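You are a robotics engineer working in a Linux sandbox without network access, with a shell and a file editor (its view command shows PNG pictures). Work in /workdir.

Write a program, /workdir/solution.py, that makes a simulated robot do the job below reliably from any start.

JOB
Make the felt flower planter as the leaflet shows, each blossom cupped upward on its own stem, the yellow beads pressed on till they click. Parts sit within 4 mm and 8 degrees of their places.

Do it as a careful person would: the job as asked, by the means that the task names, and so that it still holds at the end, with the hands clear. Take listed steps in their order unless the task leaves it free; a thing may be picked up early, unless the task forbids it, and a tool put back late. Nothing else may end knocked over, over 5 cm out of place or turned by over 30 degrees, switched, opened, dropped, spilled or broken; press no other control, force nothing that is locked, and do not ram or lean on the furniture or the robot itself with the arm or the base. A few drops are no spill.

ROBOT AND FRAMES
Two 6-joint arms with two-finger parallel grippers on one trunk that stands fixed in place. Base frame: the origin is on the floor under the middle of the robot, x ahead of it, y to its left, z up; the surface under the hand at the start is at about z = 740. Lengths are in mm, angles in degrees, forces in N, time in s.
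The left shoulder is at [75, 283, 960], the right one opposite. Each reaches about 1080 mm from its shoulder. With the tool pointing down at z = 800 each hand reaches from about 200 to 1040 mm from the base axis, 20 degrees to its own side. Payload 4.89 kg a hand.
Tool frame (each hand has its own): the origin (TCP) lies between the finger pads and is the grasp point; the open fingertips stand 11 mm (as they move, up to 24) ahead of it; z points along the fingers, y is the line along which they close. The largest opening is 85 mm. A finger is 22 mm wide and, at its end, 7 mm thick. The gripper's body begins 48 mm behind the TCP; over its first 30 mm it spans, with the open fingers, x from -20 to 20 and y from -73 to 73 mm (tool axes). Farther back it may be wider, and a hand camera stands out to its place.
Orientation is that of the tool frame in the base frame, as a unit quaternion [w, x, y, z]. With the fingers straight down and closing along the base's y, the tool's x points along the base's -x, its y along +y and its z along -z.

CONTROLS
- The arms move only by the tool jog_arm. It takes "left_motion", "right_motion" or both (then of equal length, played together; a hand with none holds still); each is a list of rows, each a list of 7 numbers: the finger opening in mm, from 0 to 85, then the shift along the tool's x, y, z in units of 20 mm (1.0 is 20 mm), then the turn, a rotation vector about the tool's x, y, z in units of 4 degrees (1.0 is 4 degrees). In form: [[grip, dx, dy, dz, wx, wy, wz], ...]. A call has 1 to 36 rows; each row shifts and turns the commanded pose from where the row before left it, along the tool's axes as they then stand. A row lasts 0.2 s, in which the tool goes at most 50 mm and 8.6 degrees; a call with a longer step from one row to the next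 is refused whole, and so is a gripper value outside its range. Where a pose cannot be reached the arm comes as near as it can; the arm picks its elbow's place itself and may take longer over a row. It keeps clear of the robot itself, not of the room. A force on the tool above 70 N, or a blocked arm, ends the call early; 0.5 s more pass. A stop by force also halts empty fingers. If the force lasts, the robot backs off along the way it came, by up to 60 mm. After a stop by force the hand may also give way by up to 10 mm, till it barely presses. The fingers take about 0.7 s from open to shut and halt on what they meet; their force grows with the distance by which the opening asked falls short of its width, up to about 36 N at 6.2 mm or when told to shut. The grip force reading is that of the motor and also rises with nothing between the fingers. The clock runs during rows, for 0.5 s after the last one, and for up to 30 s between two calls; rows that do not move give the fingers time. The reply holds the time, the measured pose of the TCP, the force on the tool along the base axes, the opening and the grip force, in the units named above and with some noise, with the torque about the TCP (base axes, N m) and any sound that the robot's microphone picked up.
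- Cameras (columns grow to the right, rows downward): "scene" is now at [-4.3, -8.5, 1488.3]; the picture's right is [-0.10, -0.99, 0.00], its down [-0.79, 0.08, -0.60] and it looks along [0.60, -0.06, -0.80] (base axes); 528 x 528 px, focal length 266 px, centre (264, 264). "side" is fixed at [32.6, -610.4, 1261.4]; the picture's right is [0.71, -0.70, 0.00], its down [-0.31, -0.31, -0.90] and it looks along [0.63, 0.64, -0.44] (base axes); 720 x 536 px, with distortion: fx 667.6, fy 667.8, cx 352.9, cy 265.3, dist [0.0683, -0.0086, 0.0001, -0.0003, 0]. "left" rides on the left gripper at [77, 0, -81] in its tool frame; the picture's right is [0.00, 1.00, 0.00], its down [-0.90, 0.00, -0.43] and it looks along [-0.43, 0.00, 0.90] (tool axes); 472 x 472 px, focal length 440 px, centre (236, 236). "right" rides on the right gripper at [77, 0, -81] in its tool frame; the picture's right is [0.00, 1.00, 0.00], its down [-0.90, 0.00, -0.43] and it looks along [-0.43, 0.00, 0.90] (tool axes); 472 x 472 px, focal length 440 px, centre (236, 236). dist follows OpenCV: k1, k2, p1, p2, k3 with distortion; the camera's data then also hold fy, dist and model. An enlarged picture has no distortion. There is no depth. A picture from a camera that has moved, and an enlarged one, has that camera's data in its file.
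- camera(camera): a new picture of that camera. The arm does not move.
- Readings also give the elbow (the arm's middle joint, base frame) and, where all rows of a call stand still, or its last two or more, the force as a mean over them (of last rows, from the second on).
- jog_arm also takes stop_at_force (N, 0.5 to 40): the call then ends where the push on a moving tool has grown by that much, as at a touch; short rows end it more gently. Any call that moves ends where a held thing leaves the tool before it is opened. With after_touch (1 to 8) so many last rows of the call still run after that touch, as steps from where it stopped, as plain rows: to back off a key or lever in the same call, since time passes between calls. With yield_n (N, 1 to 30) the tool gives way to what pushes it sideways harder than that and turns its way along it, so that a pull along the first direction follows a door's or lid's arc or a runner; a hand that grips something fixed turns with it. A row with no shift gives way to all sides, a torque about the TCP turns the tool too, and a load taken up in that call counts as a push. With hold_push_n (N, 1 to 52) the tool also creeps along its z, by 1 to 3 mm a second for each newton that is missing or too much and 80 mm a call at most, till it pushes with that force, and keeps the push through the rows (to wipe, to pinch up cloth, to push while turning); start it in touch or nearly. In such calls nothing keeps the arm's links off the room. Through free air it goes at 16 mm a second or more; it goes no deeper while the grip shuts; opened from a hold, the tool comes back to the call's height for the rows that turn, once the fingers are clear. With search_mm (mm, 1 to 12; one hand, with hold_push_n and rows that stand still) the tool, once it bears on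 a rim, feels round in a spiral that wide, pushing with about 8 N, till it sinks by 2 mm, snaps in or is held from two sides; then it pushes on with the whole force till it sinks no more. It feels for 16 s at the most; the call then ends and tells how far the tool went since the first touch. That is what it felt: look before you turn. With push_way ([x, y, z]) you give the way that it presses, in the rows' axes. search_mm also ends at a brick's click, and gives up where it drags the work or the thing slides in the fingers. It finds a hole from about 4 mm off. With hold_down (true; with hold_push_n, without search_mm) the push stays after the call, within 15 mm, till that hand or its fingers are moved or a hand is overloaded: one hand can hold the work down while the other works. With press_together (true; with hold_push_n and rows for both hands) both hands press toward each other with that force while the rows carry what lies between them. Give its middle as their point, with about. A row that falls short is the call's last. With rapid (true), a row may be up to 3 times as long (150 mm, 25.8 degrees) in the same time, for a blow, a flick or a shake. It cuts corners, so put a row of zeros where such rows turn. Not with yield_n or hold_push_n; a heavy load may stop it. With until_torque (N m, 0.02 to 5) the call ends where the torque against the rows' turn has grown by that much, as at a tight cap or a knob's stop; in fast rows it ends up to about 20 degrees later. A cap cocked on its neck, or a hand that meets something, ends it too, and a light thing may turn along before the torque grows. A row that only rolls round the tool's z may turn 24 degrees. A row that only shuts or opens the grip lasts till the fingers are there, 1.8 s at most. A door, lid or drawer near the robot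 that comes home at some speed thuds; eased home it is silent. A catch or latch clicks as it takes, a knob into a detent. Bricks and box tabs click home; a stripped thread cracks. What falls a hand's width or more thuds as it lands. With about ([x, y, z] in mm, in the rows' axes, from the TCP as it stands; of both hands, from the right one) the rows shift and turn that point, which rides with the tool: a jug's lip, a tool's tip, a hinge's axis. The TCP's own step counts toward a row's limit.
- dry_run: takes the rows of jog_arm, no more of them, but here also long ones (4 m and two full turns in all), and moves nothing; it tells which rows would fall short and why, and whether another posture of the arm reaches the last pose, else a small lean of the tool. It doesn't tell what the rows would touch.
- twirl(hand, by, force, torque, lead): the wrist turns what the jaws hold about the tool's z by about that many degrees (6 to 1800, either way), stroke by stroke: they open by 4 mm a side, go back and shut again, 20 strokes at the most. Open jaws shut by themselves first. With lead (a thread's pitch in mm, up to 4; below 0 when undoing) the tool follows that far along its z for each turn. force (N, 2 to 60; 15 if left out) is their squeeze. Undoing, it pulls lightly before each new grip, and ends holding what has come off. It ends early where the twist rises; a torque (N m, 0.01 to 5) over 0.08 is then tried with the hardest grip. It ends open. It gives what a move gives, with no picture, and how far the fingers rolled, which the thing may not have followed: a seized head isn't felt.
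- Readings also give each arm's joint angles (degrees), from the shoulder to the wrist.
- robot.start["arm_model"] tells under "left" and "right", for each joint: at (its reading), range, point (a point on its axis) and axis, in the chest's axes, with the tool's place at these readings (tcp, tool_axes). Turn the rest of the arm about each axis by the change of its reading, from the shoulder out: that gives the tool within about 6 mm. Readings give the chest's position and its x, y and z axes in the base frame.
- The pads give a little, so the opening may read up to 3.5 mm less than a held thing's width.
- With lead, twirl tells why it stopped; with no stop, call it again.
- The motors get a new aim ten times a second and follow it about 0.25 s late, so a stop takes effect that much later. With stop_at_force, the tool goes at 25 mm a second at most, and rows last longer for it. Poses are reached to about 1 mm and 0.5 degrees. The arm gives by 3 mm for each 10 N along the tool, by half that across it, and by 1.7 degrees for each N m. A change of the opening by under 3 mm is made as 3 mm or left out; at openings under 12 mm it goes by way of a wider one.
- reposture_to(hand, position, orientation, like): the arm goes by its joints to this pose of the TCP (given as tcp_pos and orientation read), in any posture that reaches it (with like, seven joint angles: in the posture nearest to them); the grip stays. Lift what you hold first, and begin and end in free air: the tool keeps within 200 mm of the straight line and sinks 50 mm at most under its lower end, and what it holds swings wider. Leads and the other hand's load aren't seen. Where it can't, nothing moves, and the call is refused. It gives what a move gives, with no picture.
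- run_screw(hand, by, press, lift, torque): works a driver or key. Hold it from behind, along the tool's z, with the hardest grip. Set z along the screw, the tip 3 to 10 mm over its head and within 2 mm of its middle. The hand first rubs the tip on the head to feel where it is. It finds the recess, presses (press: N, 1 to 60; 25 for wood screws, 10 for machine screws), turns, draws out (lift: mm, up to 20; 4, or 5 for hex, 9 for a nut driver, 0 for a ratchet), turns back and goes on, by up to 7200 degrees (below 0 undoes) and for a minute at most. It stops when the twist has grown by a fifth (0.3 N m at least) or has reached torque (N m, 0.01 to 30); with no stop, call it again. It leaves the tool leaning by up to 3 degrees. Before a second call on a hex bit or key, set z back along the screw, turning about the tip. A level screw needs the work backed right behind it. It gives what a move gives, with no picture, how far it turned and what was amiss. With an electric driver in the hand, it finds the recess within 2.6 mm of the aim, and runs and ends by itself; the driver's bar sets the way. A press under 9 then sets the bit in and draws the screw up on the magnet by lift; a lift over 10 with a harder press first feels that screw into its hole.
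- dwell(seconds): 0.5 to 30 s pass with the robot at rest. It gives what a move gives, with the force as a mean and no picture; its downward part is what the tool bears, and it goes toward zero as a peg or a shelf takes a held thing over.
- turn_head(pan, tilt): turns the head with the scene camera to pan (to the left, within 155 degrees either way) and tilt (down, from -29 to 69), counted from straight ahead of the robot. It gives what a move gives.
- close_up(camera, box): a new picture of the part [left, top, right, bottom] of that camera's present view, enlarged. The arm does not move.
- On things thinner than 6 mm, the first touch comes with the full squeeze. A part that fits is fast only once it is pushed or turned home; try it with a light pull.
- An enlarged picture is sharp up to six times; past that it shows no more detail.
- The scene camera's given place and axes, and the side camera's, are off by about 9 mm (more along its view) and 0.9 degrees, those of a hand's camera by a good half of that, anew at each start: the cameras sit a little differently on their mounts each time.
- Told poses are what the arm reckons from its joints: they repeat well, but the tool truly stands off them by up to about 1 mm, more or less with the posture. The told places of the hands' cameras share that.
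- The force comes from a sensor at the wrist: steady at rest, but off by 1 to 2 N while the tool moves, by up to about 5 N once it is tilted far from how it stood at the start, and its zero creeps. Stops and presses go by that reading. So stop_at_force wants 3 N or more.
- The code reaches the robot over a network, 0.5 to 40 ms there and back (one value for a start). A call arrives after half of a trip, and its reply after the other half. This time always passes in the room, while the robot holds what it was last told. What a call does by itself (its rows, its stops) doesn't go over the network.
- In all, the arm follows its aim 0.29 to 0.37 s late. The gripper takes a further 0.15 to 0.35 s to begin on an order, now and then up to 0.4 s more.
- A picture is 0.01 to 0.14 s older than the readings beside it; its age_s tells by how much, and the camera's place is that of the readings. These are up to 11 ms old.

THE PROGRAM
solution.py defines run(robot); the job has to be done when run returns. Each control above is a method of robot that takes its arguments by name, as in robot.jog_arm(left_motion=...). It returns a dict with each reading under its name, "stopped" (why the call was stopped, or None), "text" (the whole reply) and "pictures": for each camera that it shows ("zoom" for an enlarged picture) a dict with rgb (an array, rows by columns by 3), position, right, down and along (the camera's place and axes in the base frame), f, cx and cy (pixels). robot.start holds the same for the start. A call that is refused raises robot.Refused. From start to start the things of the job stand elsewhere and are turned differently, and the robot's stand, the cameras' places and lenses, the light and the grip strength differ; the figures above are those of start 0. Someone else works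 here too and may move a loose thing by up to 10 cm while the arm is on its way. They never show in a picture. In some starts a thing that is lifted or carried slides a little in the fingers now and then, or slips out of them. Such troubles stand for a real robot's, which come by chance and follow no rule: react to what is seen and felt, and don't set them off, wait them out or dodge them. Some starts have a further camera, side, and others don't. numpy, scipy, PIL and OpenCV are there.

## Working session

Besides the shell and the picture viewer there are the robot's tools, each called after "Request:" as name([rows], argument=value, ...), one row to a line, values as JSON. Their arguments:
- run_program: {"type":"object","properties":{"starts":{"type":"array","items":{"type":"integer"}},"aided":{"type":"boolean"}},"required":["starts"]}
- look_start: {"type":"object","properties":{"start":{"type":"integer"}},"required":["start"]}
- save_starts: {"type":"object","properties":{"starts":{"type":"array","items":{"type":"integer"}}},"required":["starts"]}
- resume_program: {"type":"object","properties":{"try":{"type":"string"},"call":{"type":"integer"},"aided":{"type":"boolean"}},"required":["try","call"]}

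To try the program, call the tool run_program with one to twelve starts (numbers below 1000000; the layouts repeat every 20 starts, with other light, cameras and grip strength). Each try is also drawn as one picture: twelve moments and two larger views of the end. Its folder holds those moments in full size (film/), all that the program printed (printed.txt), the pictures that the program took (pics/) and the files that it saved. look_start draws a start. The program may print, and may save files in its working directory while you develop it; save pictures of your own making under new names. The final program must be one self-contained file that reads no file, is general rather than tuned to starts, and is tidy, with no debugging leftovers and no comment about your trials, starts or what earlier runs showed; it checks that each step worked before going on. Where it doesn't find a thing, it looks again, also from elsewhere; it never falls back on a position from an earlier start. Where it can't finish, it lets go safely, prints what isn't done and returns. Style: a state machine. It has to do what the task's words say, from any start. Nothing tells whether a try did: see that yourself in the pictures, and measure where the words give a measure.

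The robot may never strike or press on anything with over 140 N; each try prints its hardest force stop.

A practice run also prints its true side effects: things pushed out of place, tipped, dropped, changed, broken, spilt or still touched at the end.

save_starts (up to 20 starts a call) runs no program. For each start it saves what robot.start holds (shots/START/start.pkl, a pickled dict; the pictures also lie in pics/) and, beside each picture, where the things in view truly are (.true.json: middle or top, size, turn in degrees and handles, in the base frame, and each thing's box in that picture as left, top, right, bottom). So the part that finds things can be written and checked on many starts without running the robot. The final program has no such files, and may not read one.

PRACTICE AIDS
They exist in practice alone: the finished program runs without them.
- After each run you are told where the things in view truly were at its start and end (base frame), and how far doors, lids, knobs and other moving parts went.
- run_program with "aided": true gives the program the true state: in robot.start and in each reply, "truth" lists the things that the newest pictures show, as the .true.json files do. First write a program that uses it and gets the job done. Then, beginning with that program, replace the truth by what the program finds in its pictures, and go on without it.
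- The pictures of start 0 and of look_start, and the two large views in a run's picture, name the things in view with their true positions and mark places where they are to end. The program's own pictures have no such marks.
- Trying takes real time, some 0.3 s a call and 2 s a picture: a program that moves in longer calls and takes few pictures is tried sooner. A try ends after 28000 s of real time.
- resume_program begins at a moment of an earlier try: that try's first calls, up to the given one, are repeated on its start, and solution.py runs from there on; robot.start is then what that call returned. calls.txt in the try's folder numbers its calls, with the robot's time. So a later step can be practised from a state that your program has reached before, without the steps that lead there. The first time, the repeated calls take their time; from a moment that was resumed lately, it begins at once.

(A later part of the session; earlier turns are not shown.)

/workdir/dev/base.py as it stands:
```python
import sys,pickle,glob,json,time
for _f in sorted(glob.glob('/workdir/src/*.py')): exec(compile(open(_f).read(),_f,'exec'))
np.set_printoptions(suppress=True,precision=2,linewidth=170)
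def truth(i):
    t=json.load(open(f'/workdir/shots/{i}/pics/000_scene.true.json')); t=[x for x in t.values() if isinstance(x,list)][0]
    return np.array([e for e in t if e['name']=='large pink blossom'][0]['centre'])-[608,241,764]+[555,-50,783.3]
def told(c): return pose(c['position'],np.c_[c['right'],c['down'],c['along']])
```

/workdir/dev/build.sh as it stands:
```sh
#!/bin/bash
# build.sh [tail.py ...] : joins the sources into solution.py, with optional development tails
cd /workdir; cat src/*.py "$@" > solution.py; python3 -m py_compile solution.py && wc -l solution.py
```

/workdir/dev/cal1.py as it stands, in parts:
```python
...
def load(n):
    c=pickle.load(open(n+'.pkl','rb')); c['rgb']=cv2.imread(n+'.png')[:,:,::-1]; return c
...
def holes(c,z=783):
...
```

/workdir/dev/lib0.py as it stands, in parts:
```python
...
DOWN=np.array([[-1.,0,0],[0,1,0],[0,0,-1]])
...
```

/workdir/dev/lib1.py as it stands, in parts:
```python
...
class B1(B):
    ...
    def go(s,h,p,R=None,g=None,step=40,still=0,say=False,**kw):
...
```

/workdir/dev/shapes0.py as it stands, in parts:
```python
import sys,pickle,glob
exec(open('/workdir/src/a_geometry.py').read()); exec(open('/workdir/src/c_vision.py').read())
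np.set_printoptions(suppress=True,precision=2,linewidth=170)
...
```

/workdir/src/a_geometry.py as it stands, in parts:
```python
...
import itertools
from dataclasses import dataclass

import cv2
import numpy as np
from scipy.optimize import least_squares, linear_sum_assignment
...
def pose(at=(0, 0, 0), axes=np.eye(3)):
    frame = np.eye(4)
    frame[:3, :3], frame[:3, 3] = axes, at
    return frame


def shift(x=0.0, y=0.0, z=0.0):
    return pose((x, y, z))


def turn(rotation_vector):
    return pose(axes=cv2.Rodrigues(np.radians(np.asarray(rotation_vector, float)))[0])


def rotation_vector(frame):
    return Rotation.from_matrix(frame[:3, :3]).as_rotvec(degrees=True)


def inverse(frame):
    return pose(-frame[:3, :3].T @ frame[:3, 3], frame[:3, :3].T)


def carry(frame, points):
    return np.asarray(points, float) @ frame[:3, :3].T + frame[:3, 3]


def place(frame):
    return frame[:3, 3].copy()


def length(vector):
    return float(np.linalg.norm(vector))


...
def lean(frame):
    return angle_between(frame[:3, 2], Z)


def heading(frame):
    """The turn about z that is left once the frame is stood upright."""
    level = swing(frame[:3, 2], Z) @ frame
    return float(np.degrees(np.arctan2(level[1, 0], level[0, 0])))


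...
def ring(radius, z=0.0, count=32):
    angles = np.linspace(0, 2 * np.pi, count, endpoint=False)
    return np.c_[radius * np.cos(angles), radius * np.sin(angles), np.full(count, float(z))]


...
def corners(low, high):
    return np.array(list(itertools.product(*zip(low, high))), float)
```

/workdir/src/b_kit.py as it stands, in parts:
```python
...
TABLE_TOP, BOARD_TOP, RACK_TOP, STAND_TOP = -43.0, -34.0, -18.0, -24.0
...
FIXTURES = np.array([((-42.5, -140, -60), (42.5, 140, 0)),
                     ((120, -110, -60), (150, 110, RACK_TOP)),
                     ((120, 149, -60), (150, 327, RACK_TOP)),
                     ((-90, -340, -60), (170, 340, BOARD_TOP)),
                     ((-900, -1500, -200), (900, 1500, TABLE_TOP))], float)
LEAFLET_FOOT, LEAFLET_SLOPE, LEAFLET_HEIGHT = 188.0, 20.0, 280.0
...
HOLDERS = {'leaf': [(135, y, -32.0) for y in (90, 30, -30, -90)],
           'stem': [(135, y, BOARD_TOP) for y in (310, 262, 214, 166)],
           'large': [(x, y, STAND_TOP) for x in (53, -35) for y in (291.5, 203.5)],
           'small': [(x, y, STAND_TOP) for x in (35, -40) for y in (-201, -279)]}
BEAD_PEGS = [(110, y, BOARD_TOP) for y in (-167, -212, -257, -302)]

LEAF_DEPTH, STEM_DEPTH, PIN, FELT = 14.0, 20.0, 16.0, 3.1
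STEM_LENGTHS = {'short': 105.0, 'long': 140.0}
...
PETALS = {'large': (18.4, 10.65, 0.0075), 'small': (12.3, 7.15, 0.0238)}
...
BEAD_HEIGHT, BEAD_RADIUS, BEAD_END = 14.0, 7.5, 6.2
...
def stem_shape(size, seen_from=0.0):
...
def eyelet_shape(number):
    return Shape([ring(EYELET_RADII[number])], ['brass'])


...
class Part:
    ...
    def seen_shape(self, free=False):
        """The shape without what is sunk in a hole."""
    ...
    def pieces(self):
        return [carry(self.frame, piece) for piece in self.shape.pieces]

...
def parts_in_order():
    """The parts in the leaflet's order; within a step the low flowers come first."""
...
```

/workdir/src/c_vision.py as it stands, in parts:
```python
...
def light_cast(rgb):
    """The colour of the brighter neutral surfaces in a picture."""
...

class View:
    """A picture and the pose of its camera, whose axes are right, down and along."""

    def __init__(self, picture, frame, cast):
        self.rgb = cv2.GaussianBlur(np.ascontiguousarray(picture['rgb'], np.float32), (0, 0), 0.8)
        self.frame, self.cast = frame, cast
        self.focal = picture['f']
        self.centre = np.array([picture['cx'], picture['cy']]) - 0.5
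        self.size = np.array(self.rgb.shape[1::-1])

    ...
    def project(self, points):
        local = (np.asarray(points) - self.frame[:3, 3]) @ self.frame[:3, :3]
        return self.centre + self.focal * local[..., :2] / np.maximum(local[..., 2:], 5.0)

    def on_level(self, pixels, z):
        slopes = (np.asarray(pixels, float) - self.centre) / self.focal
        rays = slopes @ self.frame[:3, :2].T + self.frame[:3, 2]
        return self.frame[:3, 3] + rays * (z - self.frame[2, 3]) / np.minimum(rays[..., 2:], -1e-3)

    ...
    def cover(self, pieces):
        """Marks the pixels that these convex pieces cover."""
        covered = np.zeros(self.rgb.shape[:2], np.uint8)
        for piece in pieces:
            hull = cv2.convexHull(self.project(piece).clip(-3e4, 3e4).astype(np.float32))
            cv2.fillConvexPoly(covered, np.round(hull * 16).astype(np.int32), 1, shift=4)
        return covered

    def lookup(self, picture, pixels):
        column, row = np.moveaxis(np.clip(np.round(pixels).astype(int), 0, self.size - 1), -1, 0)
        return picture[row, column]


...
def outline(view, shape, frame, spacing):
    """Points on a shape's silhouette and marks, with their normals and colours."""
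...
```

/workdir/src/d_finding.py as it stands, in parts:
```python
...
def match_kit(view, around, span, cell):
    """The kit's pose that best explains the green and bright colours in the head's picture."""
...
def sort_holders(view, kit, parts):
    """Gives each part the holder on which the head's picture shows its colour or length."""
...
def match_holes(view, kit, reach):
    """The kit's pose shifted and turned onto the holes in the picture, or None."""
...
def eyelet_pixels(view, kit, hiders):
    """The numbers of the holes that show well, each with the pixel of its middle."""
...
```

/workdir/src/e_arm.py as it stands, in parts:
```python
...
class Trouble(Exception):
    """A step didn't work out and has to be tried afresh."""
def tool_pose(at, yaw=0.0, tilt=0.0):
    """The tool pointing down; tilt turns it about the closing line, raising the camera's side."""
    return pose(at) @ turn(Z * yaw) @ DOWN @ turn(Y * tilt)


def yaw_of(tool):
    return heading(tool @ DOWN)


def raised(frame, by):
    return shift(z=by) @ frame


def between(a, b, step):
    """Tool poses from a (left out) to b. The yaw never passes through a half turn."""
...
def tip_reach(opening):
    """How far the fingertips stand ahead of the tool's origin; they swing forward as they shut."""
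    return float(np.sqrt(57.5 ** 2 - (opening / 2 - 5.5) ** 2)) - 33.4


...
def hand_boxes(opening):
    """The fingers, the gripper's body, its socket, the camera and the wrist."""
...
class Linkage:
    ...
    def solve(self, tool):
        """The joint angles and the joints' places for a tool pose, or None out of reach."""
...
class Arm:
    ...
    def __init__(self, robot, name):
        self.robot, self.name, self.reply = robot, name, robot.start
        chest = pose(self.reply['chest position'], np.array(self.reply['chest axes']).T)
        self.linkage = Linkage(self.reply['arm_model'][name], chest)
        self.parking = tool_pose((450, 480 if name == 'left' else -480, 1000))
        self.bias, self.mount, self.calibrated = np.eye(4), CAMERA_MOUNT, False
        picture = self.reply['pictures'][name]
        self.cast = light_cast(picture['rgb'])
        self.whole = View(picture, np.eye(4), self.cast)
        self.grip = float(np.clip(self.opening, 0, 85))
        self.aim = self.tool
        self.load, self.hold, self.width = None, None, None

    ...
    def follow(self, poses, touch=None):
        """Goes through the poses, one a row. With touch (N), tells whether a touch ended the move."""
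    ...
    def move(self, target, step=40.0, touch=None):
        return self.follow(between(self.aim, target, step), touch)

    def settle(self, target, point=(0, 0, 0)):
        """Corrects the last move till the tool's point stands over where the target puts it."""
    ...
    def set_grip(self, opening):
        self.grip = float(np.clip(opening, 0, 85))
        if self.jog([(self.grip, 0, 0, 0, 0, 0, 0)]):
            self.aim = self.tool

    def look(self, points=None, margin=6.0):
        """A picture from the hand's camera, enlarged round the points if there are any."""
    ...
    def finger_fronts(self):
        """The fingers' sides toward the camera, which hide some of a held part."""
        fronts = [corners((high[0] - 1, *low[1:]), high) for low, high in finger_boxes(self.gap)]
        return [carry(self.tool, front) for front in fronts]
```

```bash
cd /workdir; ls runs; ls runs/004_start1 runs/004_start1/pics runs/008_start0 | head -80; cat solution.py | head -120
```

```text
002_start1
003_start0
004_start1
004_start10
004_start11
004_start12
004_start2
004_start3
004_start4
004_start5
004_start6
004_start7
004_start8
004_start9
005_start0
006_start0
007_start0
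008_start0
runs/004_start1:
calls.txt
film
film.png
pics
printed.txt
solution.py

runs/004_start1/pics:
000_left.json
000_left.png
000_right.json
000_right.png
000_scene.json
000_scene.png
000_side.json
000_side.png
002_zoom.json
002_zoom.png
003_zoom.json
003_zoom.png

runs/008_start0:
a_0src.pkl
a_0src.png
a_1grip.pkl
a_1grip.png
a_2hold.pkl
a_2hold.png
a_3hold.pkl
a_3hold.png
a_4down.pkl
a_4down.png
a_5after.pkl
a_5after.png
a_6after.pkl
a_6after.png
b_0src.pkl
b_0src.png
b_1grip.pkl
b_1grip.png
b_2hold.pkl
b_2hold.png
b_3hold.pkl
b_3hold.png
b_4down.pkl
b_4down.png
b_5after.pkl
b_5after.png
b_6after.pkl
b_6after.png
c_0src.pkl
c_0src.png
c_1grip.pkl
c_1grip.png
c_2hold.pkl
c_2hold.png
c_3hold.pkl
c_3hold.png
c_4down.pkl
c_4down.png
c_5after.pkl
c_5after.png
c_6after.pkl
c_6after.png
calls.txt
crop.png
crop2.png
d_0src.pkl
d_0src.png
d_1grip.pkl
d_1grip.png
d_2hold.pkl
d_2hold.png
d_3hold.pkl
d_3hold.png
d_4down.pkl
d_4down.png
d_5after.pkl
d_5after.png
import numpy as np, cv2, pickle
from scipy.spatial.transform import Rotation as Rot
DOWN=np.array([[-1.,0,0],[0,1,0],[0,0,-1]])
def rz(a): return Rot.from_euler('z',a,degrees=True).as_matrix()
def ry(a): return Rot.from_euler('y',a,degrees=True).as_matrix()
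def rx(a): return Rot.from_euler('x',a,degrees=True).as_matrix()
def ori(yaw=0,pitch=0): return rz(yaw)@ry(-pitch)@DOWN
def proj(c,p):
    d=np.array(p)-c['position']
    return np.array([c['cx']+c['f']*d@c['right']/(d@c['along']), c['cy']+c['f']*d@c['down']/(d@c['along'])])
class B:
    def __init__(s,robot):
        s.robot=robot; s.r=robot.start; s.grip={h:s.r[h+'_opening'] for h in('left','right')}
        s.grip={h:min(85,max(0,g)) for h,g in s.grip.items()}; s.log=[]
    def pose(s,h):
        q=s.r[h+'_orientation']; return np.array(s.r[h+'_tcp_pos']),Rot.from_quat([q[1],q[2],q[3],q[0]]).as_matrix()
    def rows(s,p0,R0,p1,R1,g,step=30,rstep=7):
        rv=Rot.from_matrix(R0.T@R1).as_rotvec(degrees=True)
        n=max(1,int(np.ceil(max(np.linalg.norm(p1-p0)/step,np.linalg.norm(rv)/rstep))))
        out=[];R=R0
        for i in range(n):
            d=R.T@(p1-p0)/n
            out.append([g,*(d/20),*(rv/n/4)]); R=R@Rot.from_rotvec(rv/n,degrees=True).as_matrix()
        return [[float(v) for v in r] for r in out]
    def go(s,h,p,R=None,g=None,step=30,still=0,say=False,**kw):
        p0,R0=s.pose(h)
        if R is None:R=R0
        if g is not None:s.grip[h]=g
        rows=s.rows(p0,R0,np.array(p,float),R,s.grip[h],step)+[[s.grip[h],0,0,0,0,0,0]]*still
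        for i in range(0,len(rows),36):
            s.r=s.robot.jog_arm(**{h+'_motion':rows[i:i+36]},**kw)
            if s.r['stopped']: break
        if say: s.say(h,np.array(p,float),R)
        return s.r
    def say(s,h,p=None,R=None):
        p1,R1=s.pose(h)
        e='' if p is None else f"err {np.round(p1-p,1)} {np.round(Rot.from_matrix(R1@R.T).as_rotvec(degrees=True),2)}"
        extra={k:v for k,v in s.r.items() if not k.startswith(('left','right','chest','head','truth','pictures','text','time','stopped'))}
        print(f"t={s.r['time']} {h} {p1} {e} F={s.r[h+'_force']} open={s.r[h+'_opening']} gf={s.r[h+'_finger_force']} stop={s.r['stopped']}",extra)
    def pic(s,cam,name=None):
        c=s.robot.camera(camera=cam)['pictures'][cam]; s.keep(c,cam,name); return c
    def keep(s,c,cam,name):
        if name:
            cv2.imwrite(name+'.png',c['rgb'][:,:,::-1])
            d={k:v for k,v in c.items() if k!='rgb'}
            if cam in('left','right'): d['pose']=s.pose(cam)
            pickle.dump(d,open(name+'.pkl','wb'))
    def cam(s,h):
        p,R=s.pose(h)
        return dict(position=p+R@[77,0,-81],right=R@[0,1,0],down=R@[-.902,0,-.4316],along=R@[-.4316,0,.902],f=440,cx=236,cy=236)
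    def zoom(s,cam,p,size,name=None,c=None):
        c=c or (s.cam(cam) if cam in('left','right') else s.robot.start['pictures'][cam])
        u=proj(c,p); h=size/2*c['f']/((np.array(p)-c['position'])@c['along'])
        W=2*c['cx']; h=min(h,W/2-1); u=np.clip(u,h,W-h)
        z=s.robot.close_up(camera=cam,box=[int(u[0]-h),int(u[1]-h),int(u[0]+h),int(u[1]+h)])['pictures']['zoom']
        s.keep(z,cam,name); return z
def ext(w): return 10.6+np.sqrt(57.5**2-(37-(85-w)/2)**2)-44
class B1(B):
    def __init__(s,robot):
        B.__init__(s,robot); s.aim={h:s.pose(h) for h in('left','right')}
    def go(s,h,p,R=None,g=None,step=40,still=0,say=False,**kw):
        p0,R0=s.aim[h]; p=np.array(p,float)
        if R is None:R=R0
        if g is not None:s.grip[h]=g
        rows=s.rows(p0,R0,p,R,s.grip[h],step,8)+[[s.grip[h],0,0,0,0,0,0]]*still
        for i in range(0,len(rows),36):
            s.r=s.robot.jog_arm(**{h+'_motion':rows[i:i+36]},**kw)
            if s.r['stopped']: break
        q,Q=s.pose(h)
        if s.r['stopped'] or kw: s.aim[h]=(q,Q)
        else:
            e=Rot.from_matrix(Q.T@R).as_rotvec(degrees=True)
            s.aim[h]=(q+np.clip((p-q)*.7,-.5,.5),Q@Rot.from_rotvec(np.clip(e*.7,-.2,.2),degrees=True).as_matrix())
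        if say: print(say,end=' '); s.say(h,p,R)
        return s.r
    def setgrip(s,h,g,say=False):
        s.grip[h]=g; s.r=s.robot.jog_arm(**{h+'_motion':[[g,0,0,0,0,0,0]]})
        if say: print(say,end=' '); s.say(h)
    def tr(s,n):
        s.r=s.r
        for e in s.r.get('truth',[]):
            if n in e['name']: print('   ',e['name'],e['centre'],e['yaw'],e['tilt'],e['foot_top_z'])
def run(robot):
    b=B1(robot)
    def xfer(h,name,src,dst,yaw,w0,w1,zt,zh,zd,dz,press,look=(0,0,0),w=None):
        R=ori(yaw); o=np.array([0,.85 if h=='right' else 0,0]); e=ext(w or w1)
        P=lambda q,z:np.array([q[0],q[1],z+e])+o
        b.go(h,P(src,zh),R,g=w0); b.go(h,P(src,zt+70),R,still=1); b.pic(h,name+'_0src'); b.go(h,P(src,zt),R,say=name+' at',still=1)
        b.setgrip(h,w1,say='grip'); b.zoom('side',[*src,zt+10],90,name+'_1grip')
        d=b.pose(h)[0]-P(src,zt); d[2]=0; d-=R[:,1]*(d@R[:,1])
        b.go(h,P(src,zt+30),R,step=10); b.go(h,P(src,zh),R,say='up')
        b.go(h,P(dst,zh),R); b.go(h,P(dst,zd+dz)+R@look,R,still=1); b.pic(h,name+'_2hold'); b.zoom('side',[*dst,zd+dz],150,name+'_3hold')
        b.go(h,P(dst,zd+dz)+d,R,still=1,say='over')
        b.go(h,P(dst,zd)+d,R,step=4,stop_at_force=press,say='down'); print([l for l in b.r['text'].split('\n') if not l.startswith(('left','right','chest','head','time'))])
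        b.zoom('side',[*dst,zd+10],90,name+'_4down')
        b.setgrip(h,w0,say='open'); b.go(h,P(dst,zd+60),R,step=20,still=1); b.pic(h,name+'_5after'); b.go(h,P(dst,zh),R)
        b.zoom('side',[*dst,zd+10],90,name+'_6after')
    b.go('left',[550,450,1000],ori(0,0))
    xfer('right','a',(690,40),(533,55),90,30,8,765,880,783,20,8,w=12)
    b.go('right',[550,-400,1000],ori(0,0))
    xfer('left','b',(690,260),(573,55),-90,34,11,820,930,815,45,8,w=16)
    xfer('left','c',(520,241),(573,55),-72,64,49,762,920,835,50,3,look=(-30,0,0),w=52)
    b.go('left',[550,450,1000],ori(0,0))
    b.r=robot.close_up(camera='scene',box=[200,200,300,300])
    xfer('right','d',(590,-329),(573,55),72,46,32,763.5,920,835,50,3,look=(-25,0,0),w=35)
    b.go('right',[580,-200,860],ori(0,0),g=30,still=1); b.pic('right','e_0'); b.zoom('right',[628,-204,756],40,'e_1')
    b.go('right',[540,-200,850],ori(0,35),g=30,still=1); b.zoom('right',[628,-204,756],40,'e_2')
    b.go('right',[550,-400,1000],ori(0,0))
```

View /workdir/start0/pics/000_side.png

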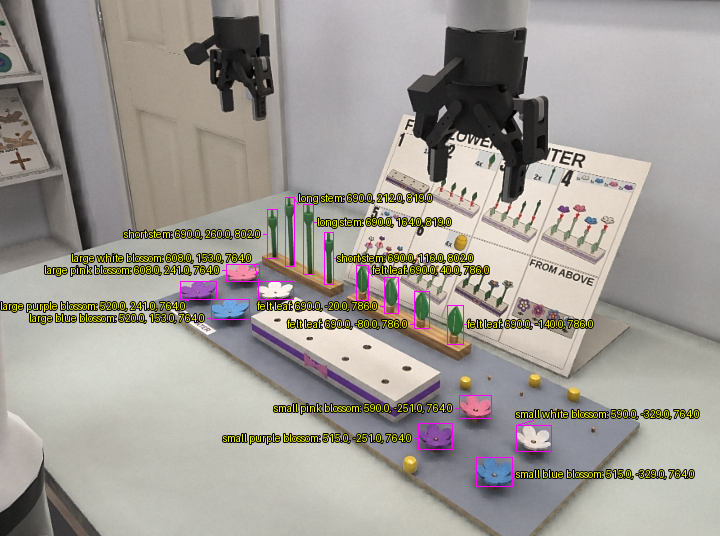

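```bash
cd /workdir
python3 - <<'E'
import re
p='src/b_kit.py'; s=open(p).read()
s=s.replace("BEAD_PEGS = [(110, y, BOARD_TOP) for y in (-167, -212, -257, -302)]","BEAD_PEGS = [(114, y, BOARD_TOP) for y in (-165, -213, -261, -309)]")
open(p,'w').write(s)
p='src/a_geometry.py'; s=open(p).read()
s=s.replace("from dataclasses import dataclass\n","from dataclasses import dataclass\nfrom enum import Enum, auto\nfrom functools import lru_cache\n")
s=s.replace("from scipy.spatial.transform","from scipy.spatial import cKDTree\nfrom scipy.spatial.transform")
open(p,'w').write(s)
E
cat > src/f_planning.py <<'E'
# ---------------------------------------------------------------------------------------------
# Room to move
# ---------------------------------------------------------------------------------------------

WRIST_RADIUS = 62.0
HOLDER_POINTS = np.vstack([ring(radius, z, 8) + spot for spot in HOLDERS['large'] + HOLDERS['small']
                           for radius, z in ((6, -5), (6, 0), (2, 4), (2, 8))]
                          + [ring(2, z, 4) + spot for spot in BEAD_PEGS for z in (3, 7)])


def box_gap(points, boxes, weights=(1, 1, 1)):
    """The least distance between the points and the boxes; below zero inside one."""
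    gaps = np.maximum(boxes[:, 0] - points[:, None], points[:, None] - boxes[:, 1]) * weights
    return float((np.linalg.norm(gaps.clip(0), axis=2) + gaps.max(2).clip(max=0)).min(initial=np.inf))


@lru_cache(maxsize=None)
def hand_model(opening):
    """The hand's boxes and points on them."""
    boxes = hand_boxes(opening)
    return boxes, np.array([point for box in boxes for point in itertools.product(*np.linspace(*box, 3).T)])


class Room:
    """Tells how much room a hand and its load have among the fixtures, the leaflet and some points."""

    def __init__(self, kit, points, leaflet_foot):
        self.to_kit, self.leaflet_foot = inverse(kit), leaflet_foot
        self.points = np.vstack([carry(kit, HOLDER_POINTS), *points])
        self.tree = cKDTree(self.points)

    def from_fixtures(self, points):
        """Heights are known better than places, so a gap beneath the points counts for more."""
        local = carry(self.to_kit, points)
        height, slope = local[:, 2] - TABLE_TOP, np.radians(LEAFLET_SLOPE)
        before_leaflet = (self.leaflet_foot - local[:, 0]) * np.cos(slope) + height * np.sin(slope)
        return min(box_gap(local, FIXTURES, (1, 1, 2.5)), np.maximum(before_leaflet, height - LEAFLET_HEIGHT).min())

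    def for_points(self, points):
        return min(self.tree.query(points)[0].min(), self.from_fixtures(points))

    def for_hand(self, tool, opening):
        boxes, points = hand_model(round(opening))
        near = self.points[self.tree.query_ball_point(carry(tool, (0, 0, -70)), 150)]
        return min(box_gap(carry(inverse(tool), near), boxes), self.from_fixtures(carry(tool, points)))

    def for_arm(self, arm, tool):
        room = self.for_hand(tool, max(arm.gap, arm.grip))
        return min(room, self.for_points(carry(tool @ arm.hold, arm.load.shape.points))) if arm.load else room

    def reaches(self, arm, tool):
        """Whether the arm reaches the pose with its wrist clear."""
        solution = arm.linkage.solve(inverse(arm.bias) @ tool)
        if solution is None:
            return False
        wrist = solution[1][3:]
        skin = (wrist[:, None] + WRIST_RADIUS * np.r_[np.eye(3), -np.eye(3)]).reshape(-1, 3)
        return self.tree.query(wrist)[0].min() > WRIST_RADIUS and self.from_fixtures(skin) > 0

    def route(self, arm, target):
        """Tool poses up, across and down to the target, as low as is safe."""
        start = arm.aim
        ends = min(self.for_arm(arm, start), self.for_arm(arm, target))
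        ways = [(start, target, min(ends - 0.5, 14.0))] if ends > 5 else []
        for level in max(start[2, 3], target[2, 3]) + np.arange(0, 260, 15):
            ways.append((raised(start, level - start[2, 3]), raised(target, level - target[2, 3]), 14.0))
        for first, last, needed in ways:
            if (all(self.for_arm(arm, tool) >= needed for tool in [first] + between(first, last, 12))
                    and all(self.reaches(arm, tool) for tool in between(first, last, 80)[::-2])):
                legs = [between(a, b, 40) + [b] for a, b in ((start, first), (first, last), (last, target))
                        if not np.allclose(a, b, atol=1e-3)]
                return sum(legs, []) or [target]
        raise Trouble(f'the {arm.name} arm has no clear way')


# ---------------------------------------------------------------------------------------------
# Grasps
# ---------------------------------------------------------------------------------------------

@dataclass
class Grasp:
    """hold is the part's pose in the tool's frame, and width what lies between the pads."""

    hold: np.ndarray
    width: float
    cost: float = 0.0

    @property
    def open(self):
        return max(self.width + 12, 20.0)

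    @property
    def shut(self):
        return max(self.width - 5, 0.0)

    @property
    def release(self):
        return max(self.width + 7, 16.0)


def pinch(width, height, depth, spin=0.0, off_axis=0.0, tilt=0.0, aside=0.0, cost=0.0):
    """A grasp that has the part's axis, at this height, depth behind the fingertips and aside their middle."""
    at_pads = turn(Z * spin) @ shift(0, off_axis, height) @ DOWN @ turn(Y * tilt)
    return Grasp(inverse(at_pads @ shift(-aside, 0, depth - tip_reach(width))), width, cost)


def upright_grasps(part):
    if part.kind == 'leaf':
        return [pinch(4, 40, 10, spin=90)]
    if part.kind == 'stem':
        return [pinch(16, STEM_LENGTHS[part.sort] - PIN - 6, 14)]
    if part.kind == 'bead':
        return [pinch(2 * BEAD_RADIUS, BEAD_HEIGHT / 2, 3)]
    # One pad meets one petal of a blossom and the other meets two.
    middle, radius, _ = PETALS[part.kind]
    one, two = middle + radius, middle * np.cos(np.radians(36)) + radius
    height = 2.0 if part.kind == 'large' else 4.8
    return [pinch(one + two, height, 0, spin, side * (one - two) / 2) for spin, side in ((0, -1), (180, 1))]


def spun(frame, period):
    """The frames that a part of this period can't be told from."""
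    return [frame @ turn(Z * spin) for spin in np.arange(0, 360, period or 15)]


@dataclass
class Plan:
    """Which arm takes a part in which way, and where it lets it go."""

    arm: Arm
    grasp: Grasp
    source: np.ndarray
    goal: np.ndarray

    @property
    def pick(self):
        return self.source @ inverse(self.grasp.hold)


def rate_stands(room, frames, grasp, opening):
    """The frames at which the hand has room to come down on the part, each with its tool pose and a cost."""
    for frame in frames:
        tool = frame @ inverse(grasp.hold)
        if tool[2, 2] < -0.3 and abs(yaw_of(tool)) < 166:
            gap = room.for_hand(tool, opening)
            if gap > 1:
                gap = min(gap, *(room.for_hand(raised(tool, by), opening) for by in (12, 25, 45, 70, 100)))
            if gap > 1:
                yield frame, tool, 12 / min(gap, 10) + max(abs(yaw_of(tool)) - 110, 0) / 30


def plan_transfer(arms, rooms, grasps, sources, goals, lift):
    """The cheapest way to take a part from one of the sources to one of the goals; the first arm is preferred."""
    options = []
    for grasp in grasps:
        picks = list(rate_stands(rooms[0], sources, grasp, grasp.open))
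        puts = list(rate_stands(rooms[1], goals, grasp, grasp.release)) if picks else []
        for (source, pick, pick_cost), (goal, put, put_cost) in itertools.product(picks, puts):
            cost = grasp.cost + pick_cost + put_cost + abs(yaw_of(put) - yaw_of(pick)) / 120
            for rank, arm in enumerate(arms):
                way = length(place(pick) - place(arm.parking)) / 400 + abs(yaw_of(pick) - yaw_of(arm.aim)) / 240
                options.append((cost + way + 0.4 * rank, Plan(arm, grasp, source, goal), pick, put))
    known = {}

    def reaches(arm, room, tool):
        key = arm.name, id(tool)
        if key not in known:
            known[key] = all(room.reaches(arm, raised(tool, by)) for by in (lift, 0))
        return known[key]

    for _, plan, pick, put in sorted(options, key=lambda option: option[0]):
        if reaches(plan.arm, rooms[0], pick) and reaches(plan.arm, rooms[1], put):
            return plan
    return None


def aimed(arm, point, distance, yaw, tilt):
    """The tool pose that has the point in the middle of the hand camera's picture."""
    tool = tool_pose((0, 0, 0), yaw, tilt)
    return pose(point - carry(tool @ arm.mount, Z * distance)) @ tool


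E
python3 - <<'E'
import sys; sys.path.insert(0,'/workdir/dev')
from base import *
for p in parts_in_order()[::2]:
    for g in upright_grasps(p): print(p, g.width, place(g.hold), rotation_vector(g.hold))
s=pickle.load(open('/workdir/shots/0/start.pkl','rb')); print(s.keys()); print(s['arm_model']['left']['range'])
E
```

```text
leaf of flower 1 4 [ 0.   -0.   53.99] [ 127.28 -127.28   -0.  ]
leaf of flower 3 4 [ 0.   -0.   53.99] [ 127.28 -127.28   -0.  ]
short stem of flower 1 16 [ 0.    0.   93.05] [  -0. -180.   -0.]
long stem of flower 2 16 [  0.     0.   128.05] [  -0. -180.   -0.]
large purple blossom of flower 1 54.58591269649903 [ 0.    1.76 21.81] [  -0. -180.   -0.]
large purple blossom of flower 1 54.58591269649903 [ 0.   -1.76 21.81] [180.  -0.  -0.]
large pink blossom of flower 2 54.58591269649903 [ 0.    1.76 21.81] [  -0. -180.   -0.]
large pink blossom of flower 2 54.58591269649903 [ 0.   -1.76 21.81] [180.  -0.  -0.]
small white blossom of flower 1 36.55090903081186 [ 0.    1.17 27.46] [  -0. -180.   -0.]
small white blossom of flower 1 36.55090903081186 [ 0.   -1.17 27.46] [180.  -0.  -0.]
small purple blossom of flower 2 36.55090903081186 [ 0.    1.17 27.46] [  -0. -180.   -0.]
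small purple blossom of flower 2 36.55090903081186 [ 0.   -1.17 27.46] [180.  -0.  -0.]
bead of flower 1 15.0 [ 0.    0.   28.07] [  -0. -180.   -0.]
bead of flower 2 15.0 [ 0.    0.   28.07] [  -0. -180.   -0.]
dict_keys(['stopped', 'text', 'time', 'left_tcp_pos', 'left_orientation', 'left_force', 'left_wrist_torque', 'left_opening', 'left_finger_force', 'left_joint angles', 'left_elbow', 'right_tcp_pos', 'right_orientation', 'right_force', 'right_wrist_torque', 'right_opening', 'right_finger_force', 'right_joint angles', 'right_elbow', 'chest position', 'chest axes', 'head pan, tilt', 'pictures', 'arm_model'])
[[-170.0, 170.0], [-95.0, 112.0], [0.0, 0.0], [2.0, 164.0], [-66.0, 273.0], [-170.0, 170.0], [-175.0, 175.0]]
```

```bash
cd /workdir
cat > src/g_job.py <<'E'
# ---------------------------------------------------------------------------------------------
# The job, as a state machine
# ---------------------------------------------------------------------------------------------

TRIES = 10
TOUCH = 4.0
LOOK_HEIGHT = 55.0
PRESS_FORCES = (15, 25, 35, 45, 52)
# Fingers that hold a small blossom or a bead would bear on the cup below before the part is home.
LEFT_SHORT = {'small': 2.5, 'bead': 6.0}
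# Middles of the survey pictures and spots for setting things down, in the kit's frame.
SURVEY = ((60, -220), (60, 30), (40, -450), (-140, -220), (40, 260), (-140, 30), (-140, -450), (-140, 260), (40, 480))
SPARE_SPOTS = [(x, y) for x in (-130, -170) for y in range(-280, 281, 40)]


class State(Enum):
    FIND_KIT = auto()
    CALIBRATE = auto()
    CHOOSE = auto()
    SEARCH = auto()
    LOCATE = auto()
    PICK = auto()
    SET_DOWN = auto()
    AIM = auto()
    INSERT = auto()
    PRESS = auto()
    VERIFY = auto()
    RECOVER = auto()
    FINISH = auto()
    END = auto()


class Job:
    """Each state is the method of its name, which returns the next state."""

    def __init__(self, robot):
        self.robot = robot
        self.arms = [Arm(robot, 'right'), Arm(robot, 'left')]
        self.parts = parts_in_order()
        self.kit = self.part = self.plan = self.entry = None
        self.setbacks = 0

    def run(self):
        state = State.FIND_KIT
        while state is not State.END:
            try:
                state = getattr(self, state.name.lower())()
            except (Trouble, self.robot.Refused) as trouble:
                print(f'{self.part or "kit"}: {trouble}')
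                self.setbacks += 1
                state = State.RECOVER if self.setbacks < 3 * TRIES else State.END
        missing = [str(part) for part in self.parts if not part.done]
        print('Not done: ' + ', '.join(missing) if missing else 'The planter is finished.')

    # Moving and measuring ---------------------------------------------------------------------

    @property
    def arm(self):
        """The arm at work; the other one is parked."""
        return self.arms[0]

    def room(self, without=None, finished=False):
        """The room among the parts on the table, or among the finished flowers."""
        known = [part for part in self.parts if part.frame is not None and part.rests != 'hand']
        points = [carry(part.frame, part.shape.points) for part in known if part is not without]
        if finished:
            points += [carry(self.kit @ part.goal, part.shape.points) for part in self.parts]
        farthest = max((carry(inverse(self.kit), part.middle())[0] for part in known), default=0)
        return Room(self.kit, points, max(LEAFLET_FOOT, farthest + BEAD_RADIUS))

    def go(self, arm, target):
        if arm is not self.arm:
            self.arm.follow(self.room().route(self.arm, self.arm.parking))
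            self.arms.reverse()
        arm.follow(self.room().route(arm, target))

    def go_and_face(self, point, distance, stances, arms=None):
        """Points a hand's camera at the point, with the first (yaw, tilt) that is clear and within reach."""
        room = self.room()
        for arm, (yaw, tilt) in itertools.product(arms or self.arms, stances):
            tool = aimed(arm, point, distance, yaw, tilt)
            if room.for_arm(arm, tool) > 15 and room.reaches(arm, tool):
                self.go(arm, tool)
                return True
        return False

    def hiders(self, part, view):
        """The hand, its load and what stands between the camera and the part."""
        depth = view.depth(part.middle())
        others = [other for other in self.parts if other.frame is not None and other.rests != 'hand'
                  and other is not part and view.depth(other.middle()) < depth - 12]
        return self.arm.hiders() + [piece for other in others for piece in other.pieces()]

    def measure(self, part, prior, spread, pivot=None, reach=4.0):
        """Looks at a part that isn't in the hand and fits its pose."""
        shape = part.seen_shape()
        view = self.arm.look(carry(prior, shape.points), margin=reach + 3)
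        return fit_shape([(view, self.hiders(part, view))], shape, prior, spread, pivot, reach=reach)

    def stem_under(self, part):
        return next(stem for stem in self.parts if stem.kind == 'stem' and stem.column == part.column)

    def let_go(self):
        arm, part = self.arm, self.part
        part.frame, arm.load = arm.tool @ arm.hold, None
        arm.set_grip(self.plan.grasp.release)

    # Getting ready ----------------------------------------------------------------------------

    def find_kit(self):
        for arm in self.arms:
            arm.move(arm.parking)
        for pan, tilt in ((0, 50), (25, 55), (-25, 55), (0, 35)):
            self.robot.turn_head(pan=pan, tilt=tilt)
            picture = self.robot.camera(camera='scene')['pictures']['scene']
            view = View(picture, told_frame(picture), light_cast(picture['rgb']))
            kit = match_kit(view, np.array([620.0, 0.0, 783.0]), (300, 400), 4)
            if kit is not None:
                box = view.box(carry(kit, corners((-90, -340, BOARD_TOP), (170, 340, 100))), 10)
                picture = self.robot.close_up(camera='scene', box=box)['pictures']['zoom']
                view = View(picture, told_frame(picture), view.cast)
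                self.kit = match_kit(view, place(kit), (40, 40), 2)
            if self.kit is not None:
                sort_holders(view, self.kit, self.parts)
                return State.CALIBRATE
        raise Trouble('the head camera does not see it')

    def calibrate(self):
        """Finds how a hand's camera sits, and where the planter stands, from several views of the holes."""
        arm = next(arm for arm in self.arms if not arm.calibrated)
        first = not any(other.calibrated for other in self.arms)
        kit, shots = self.kit, []
        for distance, stances in ((340, ((0, 0), (0, -12), (0, 12))),
                                  (200, ((85, 0), (85, -12), (85, 12))),
                                  (200, ((0, 25), (40, 25), (-40, 25), (0, 15))),
                                  (200, ((-85, 0), (-85, -12), (-85, 12))),
                                  (200, ((0, -22), (-40, -22), (40, -22), (0, -12)))):
            if self.go_and_face(place(kit), distance, stances, [arm]):
                view = arm.look()
                matched = match_holes(view, kit, 25 if shots else 50)
                if matched is not None:
                    shots.append((arm.tool, view, eyelet_pixels(view, matched, arm.hiders())))
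                    kit = matched if len(shots) == 1 else kit
        if sum(len(eyelets) > 1 for _, _, eyelets in shots) < 4:
            raise Trouble(f'the {arm.name} camera does not see the holes well')
        mount, kit, error = solve_mount(shots, arm.mount, kit)
        if error > 0.8:
            raise Trouble(f'the views of the {arm.name} camera do not agree')
        arm.mount, arm.calibrated = mount, True
        if not first:
            arm.bias = self.kit @ inverse(kit)
            arm.aim = arm.bias @ arm.aim
            return State.CHOOSE
        for part in self.parts:
            if part.frame is not None:
                part.frame = kit @ inverse(self.kit) @ part.frame
        self.kit = kit
        return State.CALIBRATE

    # Finding a part ---------------------------------------------------------------------------

    def choose(self):
        """The leaflet's next part. Beads that would be hard to get at are set aside before the stems go in."""
        waiting = [part for part in self.parts if not part.done]
        if not waiting:
            return State.FINISH
        self.part = waiting[0]
        if self.part.kind != 'leaf':
            self.part = next((part for part in waiting if part.kind == 'bead' and not self.handy(part)), self.part)
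        return State.SEARCH if self.part.frame is None else State.LOCATE

    def handy(self, bead):
        """Whether the bead stands upright where it can be picked once the flowers are up."""
        if bead.frame is None or lean(bead.frame) > 20:
            return False
        room, grasp = self.room(bead, finished=True), upright_grasps(bead)[0]
        stands = rate_stands(room, spun(bead.frame, 0), grasp, grasp.open + 4)
        return any(room.reaches(arm, raised(tool, 130)) for _, tool, _ in stands for arm in self.arms)

    def search(self):
        part = self.part
        for x, y in SURVEY:
            self.arm.grip = 85.0
            if not self.go_and_face(carry(self.kit, (x, y, BOARD_TOP)), 380, ((0, 10), (0, 0), (0, -12), (0, 20))):
                continue
            view = self.arm.look()
            known = [piece for other in self.parts if other.frame is not None for piece in other.pieces()]
            for spot in loose_spots(view, self.kit, part, known + self.arm.hiders()):
                lost = [other for other in self.parts if other.kind == part.kind and other.frame is None]
                if lost:
                    lost[0].frame = self.examine(lost[0], spot)
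            if part.frame is not None:
                return State.CHOOSE
        raise Trouble('it is nowhere to be seen')

    def examine(self, part, spot):
        self.go_and_face(spot, 230, ((0, 5), (0, -10), (0, 20)))
        view = self.arm.look(spot[None], margin=30)
        spots = loose_spots(view, self.kit, part, self.arm.hiders())
        if not spots:
            return None
        spot = min(spots, key=lambda other: length(other - spot))
        fit = fit_shape([(view, self.arm.hiders())], part.shape, pose(spot - part.shape.middle), (3, 3, 0.2, 0, 0, 0))
        return fit.frame if fit.good else None

    # Taking a part ----------------------------------------------------------------------------

    def make_plan(self, part):
        rooms = self.room(part), self.room(part)
        home = self.kit @ part.goal
        due = part is next(other for other in self.parts if not other.done)
        if due:
            if part.kind not in ('leaf', 'stem'):
                rooms = rooms[0], self.room_over(part)
            goals = spun(raised(home, LEFT_SHORT.get(part.kind, 0)), part.period)
        else:
            spots = [carry(self.kit, (x, y, TABLE_TOP)) for x, y in SPARE_SPOTS]
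            spots = [spot for spot in spots if rooms[1].tree.query(spot)[0] > 60]
            spot = min(spots, key=lambda spot: length(spot - part.middle()))
            goals = spun(pose(spot), part.period)
        lift = 170 if part.kind == 'stem' else 100
        plan = plan_transfer(self.arms, rooms, upright_grasps(part), spun(part.frame, part.period), goals, lift)
        if plan is None:
            raise Trouble('neither hand can get at it')
        plan.home = due
        return plan

    def room_over(self, part):
        """The room for putting a part on its stem; the cup below it is allowed for in LEFT_SHORT."""
        others = [other for other in self.parts if other.frame is not None and other is not part
                  and not (other.rests == 'fitted' and other.column == part.column and other.kind != 'leaf')]
        return Room(self.kit, [carry(other.frame, other.shape.points) for other in others], LEAFLET_FOOT)

    def locate(self):
        part = self.part
        plan = self.plan = self.make_plan(part)
        plan.arm.grip = plan.grasp.open
        self.go(plan.arm, raised(plan.pick, LOOK_HEIGHT))
        rooted = part.kind in ('leaf', 'stem') and part.rests != 'loose'
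        tilt = 0.0 if part.rests == 'loose' else 1.5
        fit = self.measure(part, plan.source, (2, 2, 0.3, tilt, tilt, 5 * bool(part.period)),
                           np.zeros(3) if rooted else None)
        if not fit.good:
            part.frame, part.rests = None, 'loose'
            raise Trouble('it is not where it was')
        gripped = carry(inverse(plan.grasp.hold), Z * tip_reach(plan.grasp.width))
        yaw = rotation_vector(fit.frame @ inverse(plan.source))[2] * bool(part.period)
        stand = turn(Z * yaw) @ pose(axes=plan.source[:3, :3])
        part.frame = plan.source = pose(carry(fit.frame, gripped) - carry(stand, gripped)) @ stand
        return State.PICK

    def pick(self):
        arm, part, plan = self.arm, self.part, self.plan
        over = raised(plan.pick, arm.aim[2, 3] - plan.pick[2, 3])
        if arm.follow(between(arm.aim, over, 5) + between(over, plan.pick, 5), TOUCH):
            raise Trouble('the fingers met something on the way down')
        arm.set_grip(plan.grasp.shut)
        if not -4 < arm.opening - plan.grasp.width < 3:
            raise Trouble(f'the fingers closed to {arm.opening} mm')
        arm.load, arm.width, arm.hold = part, plan.grasp.width, inverse(arm.tool) @ part.frame
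        arm.hold[1, 3] = plan.grasp.hold[1, 3]
        part.rests = 'hand'
        arm.move(raised(arm.aim, part.travel + 10), 10)
        return State.AIM if plan.home else State.SET_DOWN

    def set_down(self):
        arm, part = self.arm, self.part
        put = self.plan.goal @ inverse(arm.hold)
        self.go(arm, raised(put, 15))
        arm.move(raised(put, -0.5), 3, TOUCH)
        self.let_go()
        part.rests = 'loose'
        arm.move(raised(arm.aim, LOOK_HEIGHT))
        return State.CHOOSE

    # Fitting a part ---------------------------------------------------------------------------

    def aim(self):
        """Measures the part in the hand and its hole or pin in one picture."""
        arm, part = self.arm, self.part
        entry = pose(carry(self.kit @ part.goal, Z * part.travel), self.plan.goal[:3, :3])
        back, up = {'leaf': (10, 14), 'stem': (10, 14), 'large': (28, 30), 'small': (22, 26), 'bead': (12, 18)}[part.kind]
        room, hover = self.room(), raised(entry @ inverse(arm.hold) @ shift(-back), up)
        self.go(arm, next((tool for by in range(0, 80, 8) if room.for_arm(arm, tool := raised(hover, by)) > 8), hover))
        held = arm.tool @ arm.hold
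        low = part.shape.points[part.shape.points[:, 2] < 80]
        view = arm.look(np.vstack([carry(held, low), carry(entry, ring(8)), carry(entry, ring(8, -12))]), 6)
        pinched = carry(inverse(arm.hold), Z * (tip_reach(arm.width) - 5))
        spread = 1.5, 0.5, 0.7, 1.0, 3.0, 2.0 * bool(part.period)
        fit = fit_shape([(view, arm.finger_fronts())], part.shape, held, spread, pinched, arm.tool[:3, :3], reach=5)
        if not fit.good:
            raise Trouble('it is not seen in the fingers')
        arm.hold = inverse(arm.tool) @ fit.frame
        if part.kind in ('leaf', 'stem'):
            eyelet = eyelet_shape(part.column + 4 * (part.kind == 'stem'))
            fit = fit_shape([(view, arm.hiders())], eyelet, entry, (1.5, 1.5, 0.1, 0, 0, 0), reach=3)
            mouth = place(fit.frame)
        else:
            stem = self.stem_under(part)
            sunk = {'large': STEM_DEPTH, 'small': FELT, 'bead': 2 * FELT}[part.kind]
            top = STEM_LENGTHS[stem.sort]
            shape = stem_shape(stem.sort, top - 45 if part.kind == 'large' else top - PIN + sunk)
            fit = fit_shape([(view, arm.hiders())], shape, self.kit @ stem.goal, (0.3, 0.3, 0.2, 1.2, 1.2, 0),
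                            np.zeros(3), reach=6)
            mouth = carry(fit.frame, Z * top)
        if not fit.good:
            raise Trouble('its place is not seen')
        self.entry = pose((*mouth[:2], entry[2, 3]), entry[:3, :3])
        return State.INSERT

    def insert(self):
        arm, part = self.arm, self.part
        if not part.period:
            now = arm.tool @ arm.hold
            self.entry = pose(place(self.entry)) @ turn(Z * heading(now))
        tool_at = lambda depth: raised(self.entry, -depth) @ inverse(arm.hold)
        level = raised(tool_at(0), arm.aim[2, 3] - tool_at(0)[2, 3])
        arm.follow(between(arm.aim, level, 15) + between(level, tool_at(-3), 10) + [tool_at(-3)])
        arm.settle(tool_at(-3), place(arm.hold))
        depth = part.travel - LEFT_SHORT.get(part.kind, -1.0)
        way = raised(arm.aim, -(arm.aim[2, 3] - tool_at(depth)[2, 3]))
        touched = arm.move(way, 2, TOUCH)
        reached = arm.tool[2, 3] - way[2, 3]
        if touched and reached > 4.5:
            arm.move(tool_at(-6), 5)
            raise Trouble(f'it stopped {reached:.0f} mm short')
        self.let_go()
        part.rests = 'fitted'
        arm.move(raised(arm.aim, LOOK_HEIGHT), 20)
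        return State.PRESS if part.kind == 'bead' else State.VERIFY

    def press(self):
        """Pushes a bead home with the shut fingertips, harder and harder till it clicks."""
        arm, part = self.arm, self.part
        fit = self.measure(part, part.frame, (2, 2, 2, 2, 2, 0))
        if not fit.good:
            part.frame, part.rests = None, 'loose'
            raise Trouble('it has not stayed on its stem')
        part.frame = fit.frame
        arm.set_grip(0)
        on_top = tool_pose(carry(part.frame, Z * BEAD_HEIGHT) + Z * tip_reach(0), yaw_of(arm.aim))
        arm.move(raised(on_top, 5))
        arm.move(raised(on_top, -10), 2, TOUCH)
        clicked = 'click' in arm.reply['text']
        for force in PRESS_FORCES:
            if not clicked:
                arm.jog([(0, 0, 0, 0, 0, 0, 0)] * 5, hold_push_n=force)
                clicked = 'click' in arm.reply['text']
        arm.aim = arm.tool
        arm.move(raised(on_top, 15), 10)
        arm.grip = 30.0
        arm.move(raised(on_top, LOOK_HEIGHT - 10), 10)
        return State.VERIFY

    def verify(self):
        part = self.part
        home = pose(place(self.kit @ part.goal), self.plan.goal[:3, :3])
        rooted = part.kind in ('leaf', 'stem')
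        spread = (0.4, 0.4, 2, 2, 2, 4) if rooted else (2, 2, 2, 3, 3, 4)
        fit = self.measure(part, home, spread, np.zeros(3), reach=5)
        if not fit.good:
            part.frame, part.rests = None, 'loose'
            raise Trouble('it is not in its place')
        part.frame = fit.frame
        part.done = True
        self.setbacks = 0
        return State.CHOOSE

    # Ending and starting afresh ---------------------------------------------------------------

    def recover(self):
        arm = self.arm
        if self.setbacks > TRIES:
            return State.FINISH
        if self.kit is None or not all(each.calibrated for each in self.arms):
            self.kit = None if not any(each.calibrated for each in self.arms) else self.kit
            return State.FIND_KIT if self.kit is None else State.CALIBRATE
        if arm.load and arm.opening > arm.width - 4 and arm.opening > arm.grip + 1:
            return State.AIM if self.plan.home else State.SET_DOWN
        if arm.load:
            arm.load.frame, arm.load.rests, arm.load = None, 'loose', None
        if arm.grip < self.plan.grasp.release:
            arm.set_grip(self.plan.grasp.release)
        arm.move(raised(arm.aim, 30), 10)
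        return State.CHOOSE

    def finish(self):
        if self.kit is not None:
            self.arm.follow(self.room().route(self.arm, self.arm.parking))
        return State.END


def run(robot):
    Job(robot).run()
E
python3 - <<'E'
p='src/c_vision.py'; s=open(p).read()
s=s.replace('''class View:
''','''def told_frame(picture):
    return pose(picture['position'], np.c_[picture['right'], picture['down'], picture['along']])


class View:
''')
open(p,'w').write(s)
p='src/d_finding.py'; s=open(p).read()
s=s.rstrip()+'''


# ---------------------------------------------------------------------------------------------
# Finding loose parts
# ---------------------------------------------------------------------------------------------

def on_support(view, kit, pixel, height):
    """The point that a pixel shows if it lies this high over the table or a fixture."""
    for low, high in FIXTURES:
        point = view.on_level(pixel, kit[2, 3] + high[2] + height)
        local = carry(inverse(kit), point)[:2]
        if np.all((local > low[:2]) & (local < high[:2])):
            break
    return point


def loose_spots(view, kit, part, known):
    """Where patches of the part's colour and size lie that no known piece accounts for."""
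    mask = (view.mask(part.colour) > 0.5) & (cv2.dilate(view.cover(known), np.ones((7, 7), np.uint8)) == 0)
    count, labels, stats, middles = cv2.connectedComponentsWithStats(mask.astype(np.uint8))
    spots = []
    for label in range(1, count):
        spot = on_support(view, kit, middles[label], BEAD_RADIUS)
        area = stats[label, cv2.CC_STAT_AREA] * (view.depth(spot) / view.focal) ** 2
        if 90 < area < 330 and carry(inverse(kit), spot)[0] < 240:
            spots.append(spot)
    return spots


'''
open(p,'w').write(s)
p='src/f_planning.py'; s=open(p).read()
s=s.replace('''    goal: np.ndarray

''','''    goal: np.ndarray
    home: bool = True

''')
open(p,'w').write(s)
E
cat > dev/dbg.py <<'E'


# ---- development only ----
import os, time as _time, pickle as _pickle
np.set_printoptions(suppress=True, precision=2, linewidth=200)
_log = open('log.txt', 'w')
_J = {}
def L(*a):
    t = _J['t'] if 't' in _J else 0
    print(f'{t:7.1f}', *a, file=_log, flush=True)
_n = [0]
_fit = fit_shape
def fit_shape(sights, shape, prior, spread, pivot=None, axes=None, reach=4.0):
    r = _fit(sights, shape, prior, spread, pivot, axes, reach)
    if _J.get('state') == 'calibrate':
        return r
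    view, hiders = sights[0]
    _n[0] += 1
    name = f"{_n[0]:03d}_{_J.get('state')}"
    img = np.ascontiguousarray(view.raw[:, :, ::-1]).copy()
    for fr, col in ((prior, (0, 0, 255)), (r.frame, (0, 255, 255))):
        pts, _, _ = outline(view, shape, fr, 5)
        hid = view.cover(hiders)
        px = view.project(carry(fr, pts))
        for p in px[view.lookup(hid, px) == 0] if len(px) else []:
            img[int(round(p[1])), int(round(p[0]))] = col
            if col[1]: cv2.circle(img, (int(round(p[0])), int(round(p[1]))), 1, col, -1)
    cv2.putText(img, f'{r.share:.2f} {r.count}', (4, 460), 0, 0.6, (255, 255, 0), 2)
    cv2.imwrite(name + '.jpg', img, [1, 85])
    if KEEP or not r.good:
        _pickle.dump(dict(views=[(dict(rgb=cv2.imencode('.png', v.raw)[1], f=v.focal, cx=v.centre[0] + .5, cy=v.centre[1] + .5), v.frame, v.cast, h) for v, h in sights],
                          shape=(shape.pieces, shape.colours, shape.marks), prior=prior, spread=spread, pivot=pivot, axes=axes, reach=reach), open(name + '.pkl', 'wb'))
    A = np.eye(3) if axes is None else axes
    c = shape.middle if pivot is None else pivot
    L('   fit', name, f'share {r.share:.2f} n {r.count}', 'd', A.T @ (carry(r.frame, c) - carry(prior, c)), 'rot', A.T @ rotation_vector(r.frame @ inverse(prior)), 'at', carry(r.frame, shape.middle))
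    return r
KEEP = True
_vinit = View.__init__
def _vi(self, picture, frame, cast):
    _vinit(self, picture, frame, cast); self.raw = np.array(picture['rgb'])
View.__init__ = _vi
_look = Arm.look
def _lk(self, points=None, margin=6.0):
    v = _look(self, points, margin)
    if points is None or _J.get('state') == 'search':
        _n[0] += 1
        name = f"{_n[0]:03d}_{_J.get('state')}_view"
        cv2.imwrite(name + '.png', v.raw[:, :, ::-1])
        _pickle.dump((dict(f=v.focal, cx=v.centre[0] + .5, cy=v.centre[1] + .5), v.frame, v.cast, self.tool, _J['job'].kit), open(name + '.pkl', 'wb'))
    return v
Arm.look = _lk
_jog = Arm.jog
def _jg(self, rows, **o):
    s = _jog(self, rows, **o)
    r = self.reply; _J['t'] = r['time']
    extra = [l for l in r['text'].split('\n') if not l.startswith(('left', 'right', 'chest', 'head', 'time', 'truth')) and l.strip()]
    L(f'      {self.name[0]} {len(rows)} {o or ""}', place(self.tool), f'yaw {yaw_of(self.tool):.1f} tilt {180 - lean(self.tool):.1f} open {self.opening} gf', r[self.name + '_finger_force'], 'F', r[self.name + '_force'], extra or '')
    return s
Arm.jog = _jg
_sm = solve_mount
def solve_mount(shots, mount, kit):
    r = _sm(shots, mount, kit)
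    L('   mount', place(inverse(mount) @ r[0]), rotation_vector(inverse(mount) @ r[0]), 'kit', place(r[1]), heading(r[1]), 'rms', r[2], [len(s[2]) for s in shots])
    return r
def _wrap(name):
    f = getattr(Job, name)
    def g(self):
        _J['state'] = name; _J['job'] = self
        L(name.upper(), self.part or '', f'cpu {_time.process_time():.0f}')
        if 'STOP' in globals() and STOP(self, name):
            return State.END
        try:
            return f(self)
        except Exception as e:
            L('   !!!', repr(e))
            raise
    setattr(Job, name, g)
for _s in State:
    if _s is not State.END: _wrap(_s.name.lower())
E
cat > dev/t1.py <<'E'
TRIES = 2
E
dev/build.sh dev/dbg.py dev/t1.py
```

```text
1505 solution.py
```

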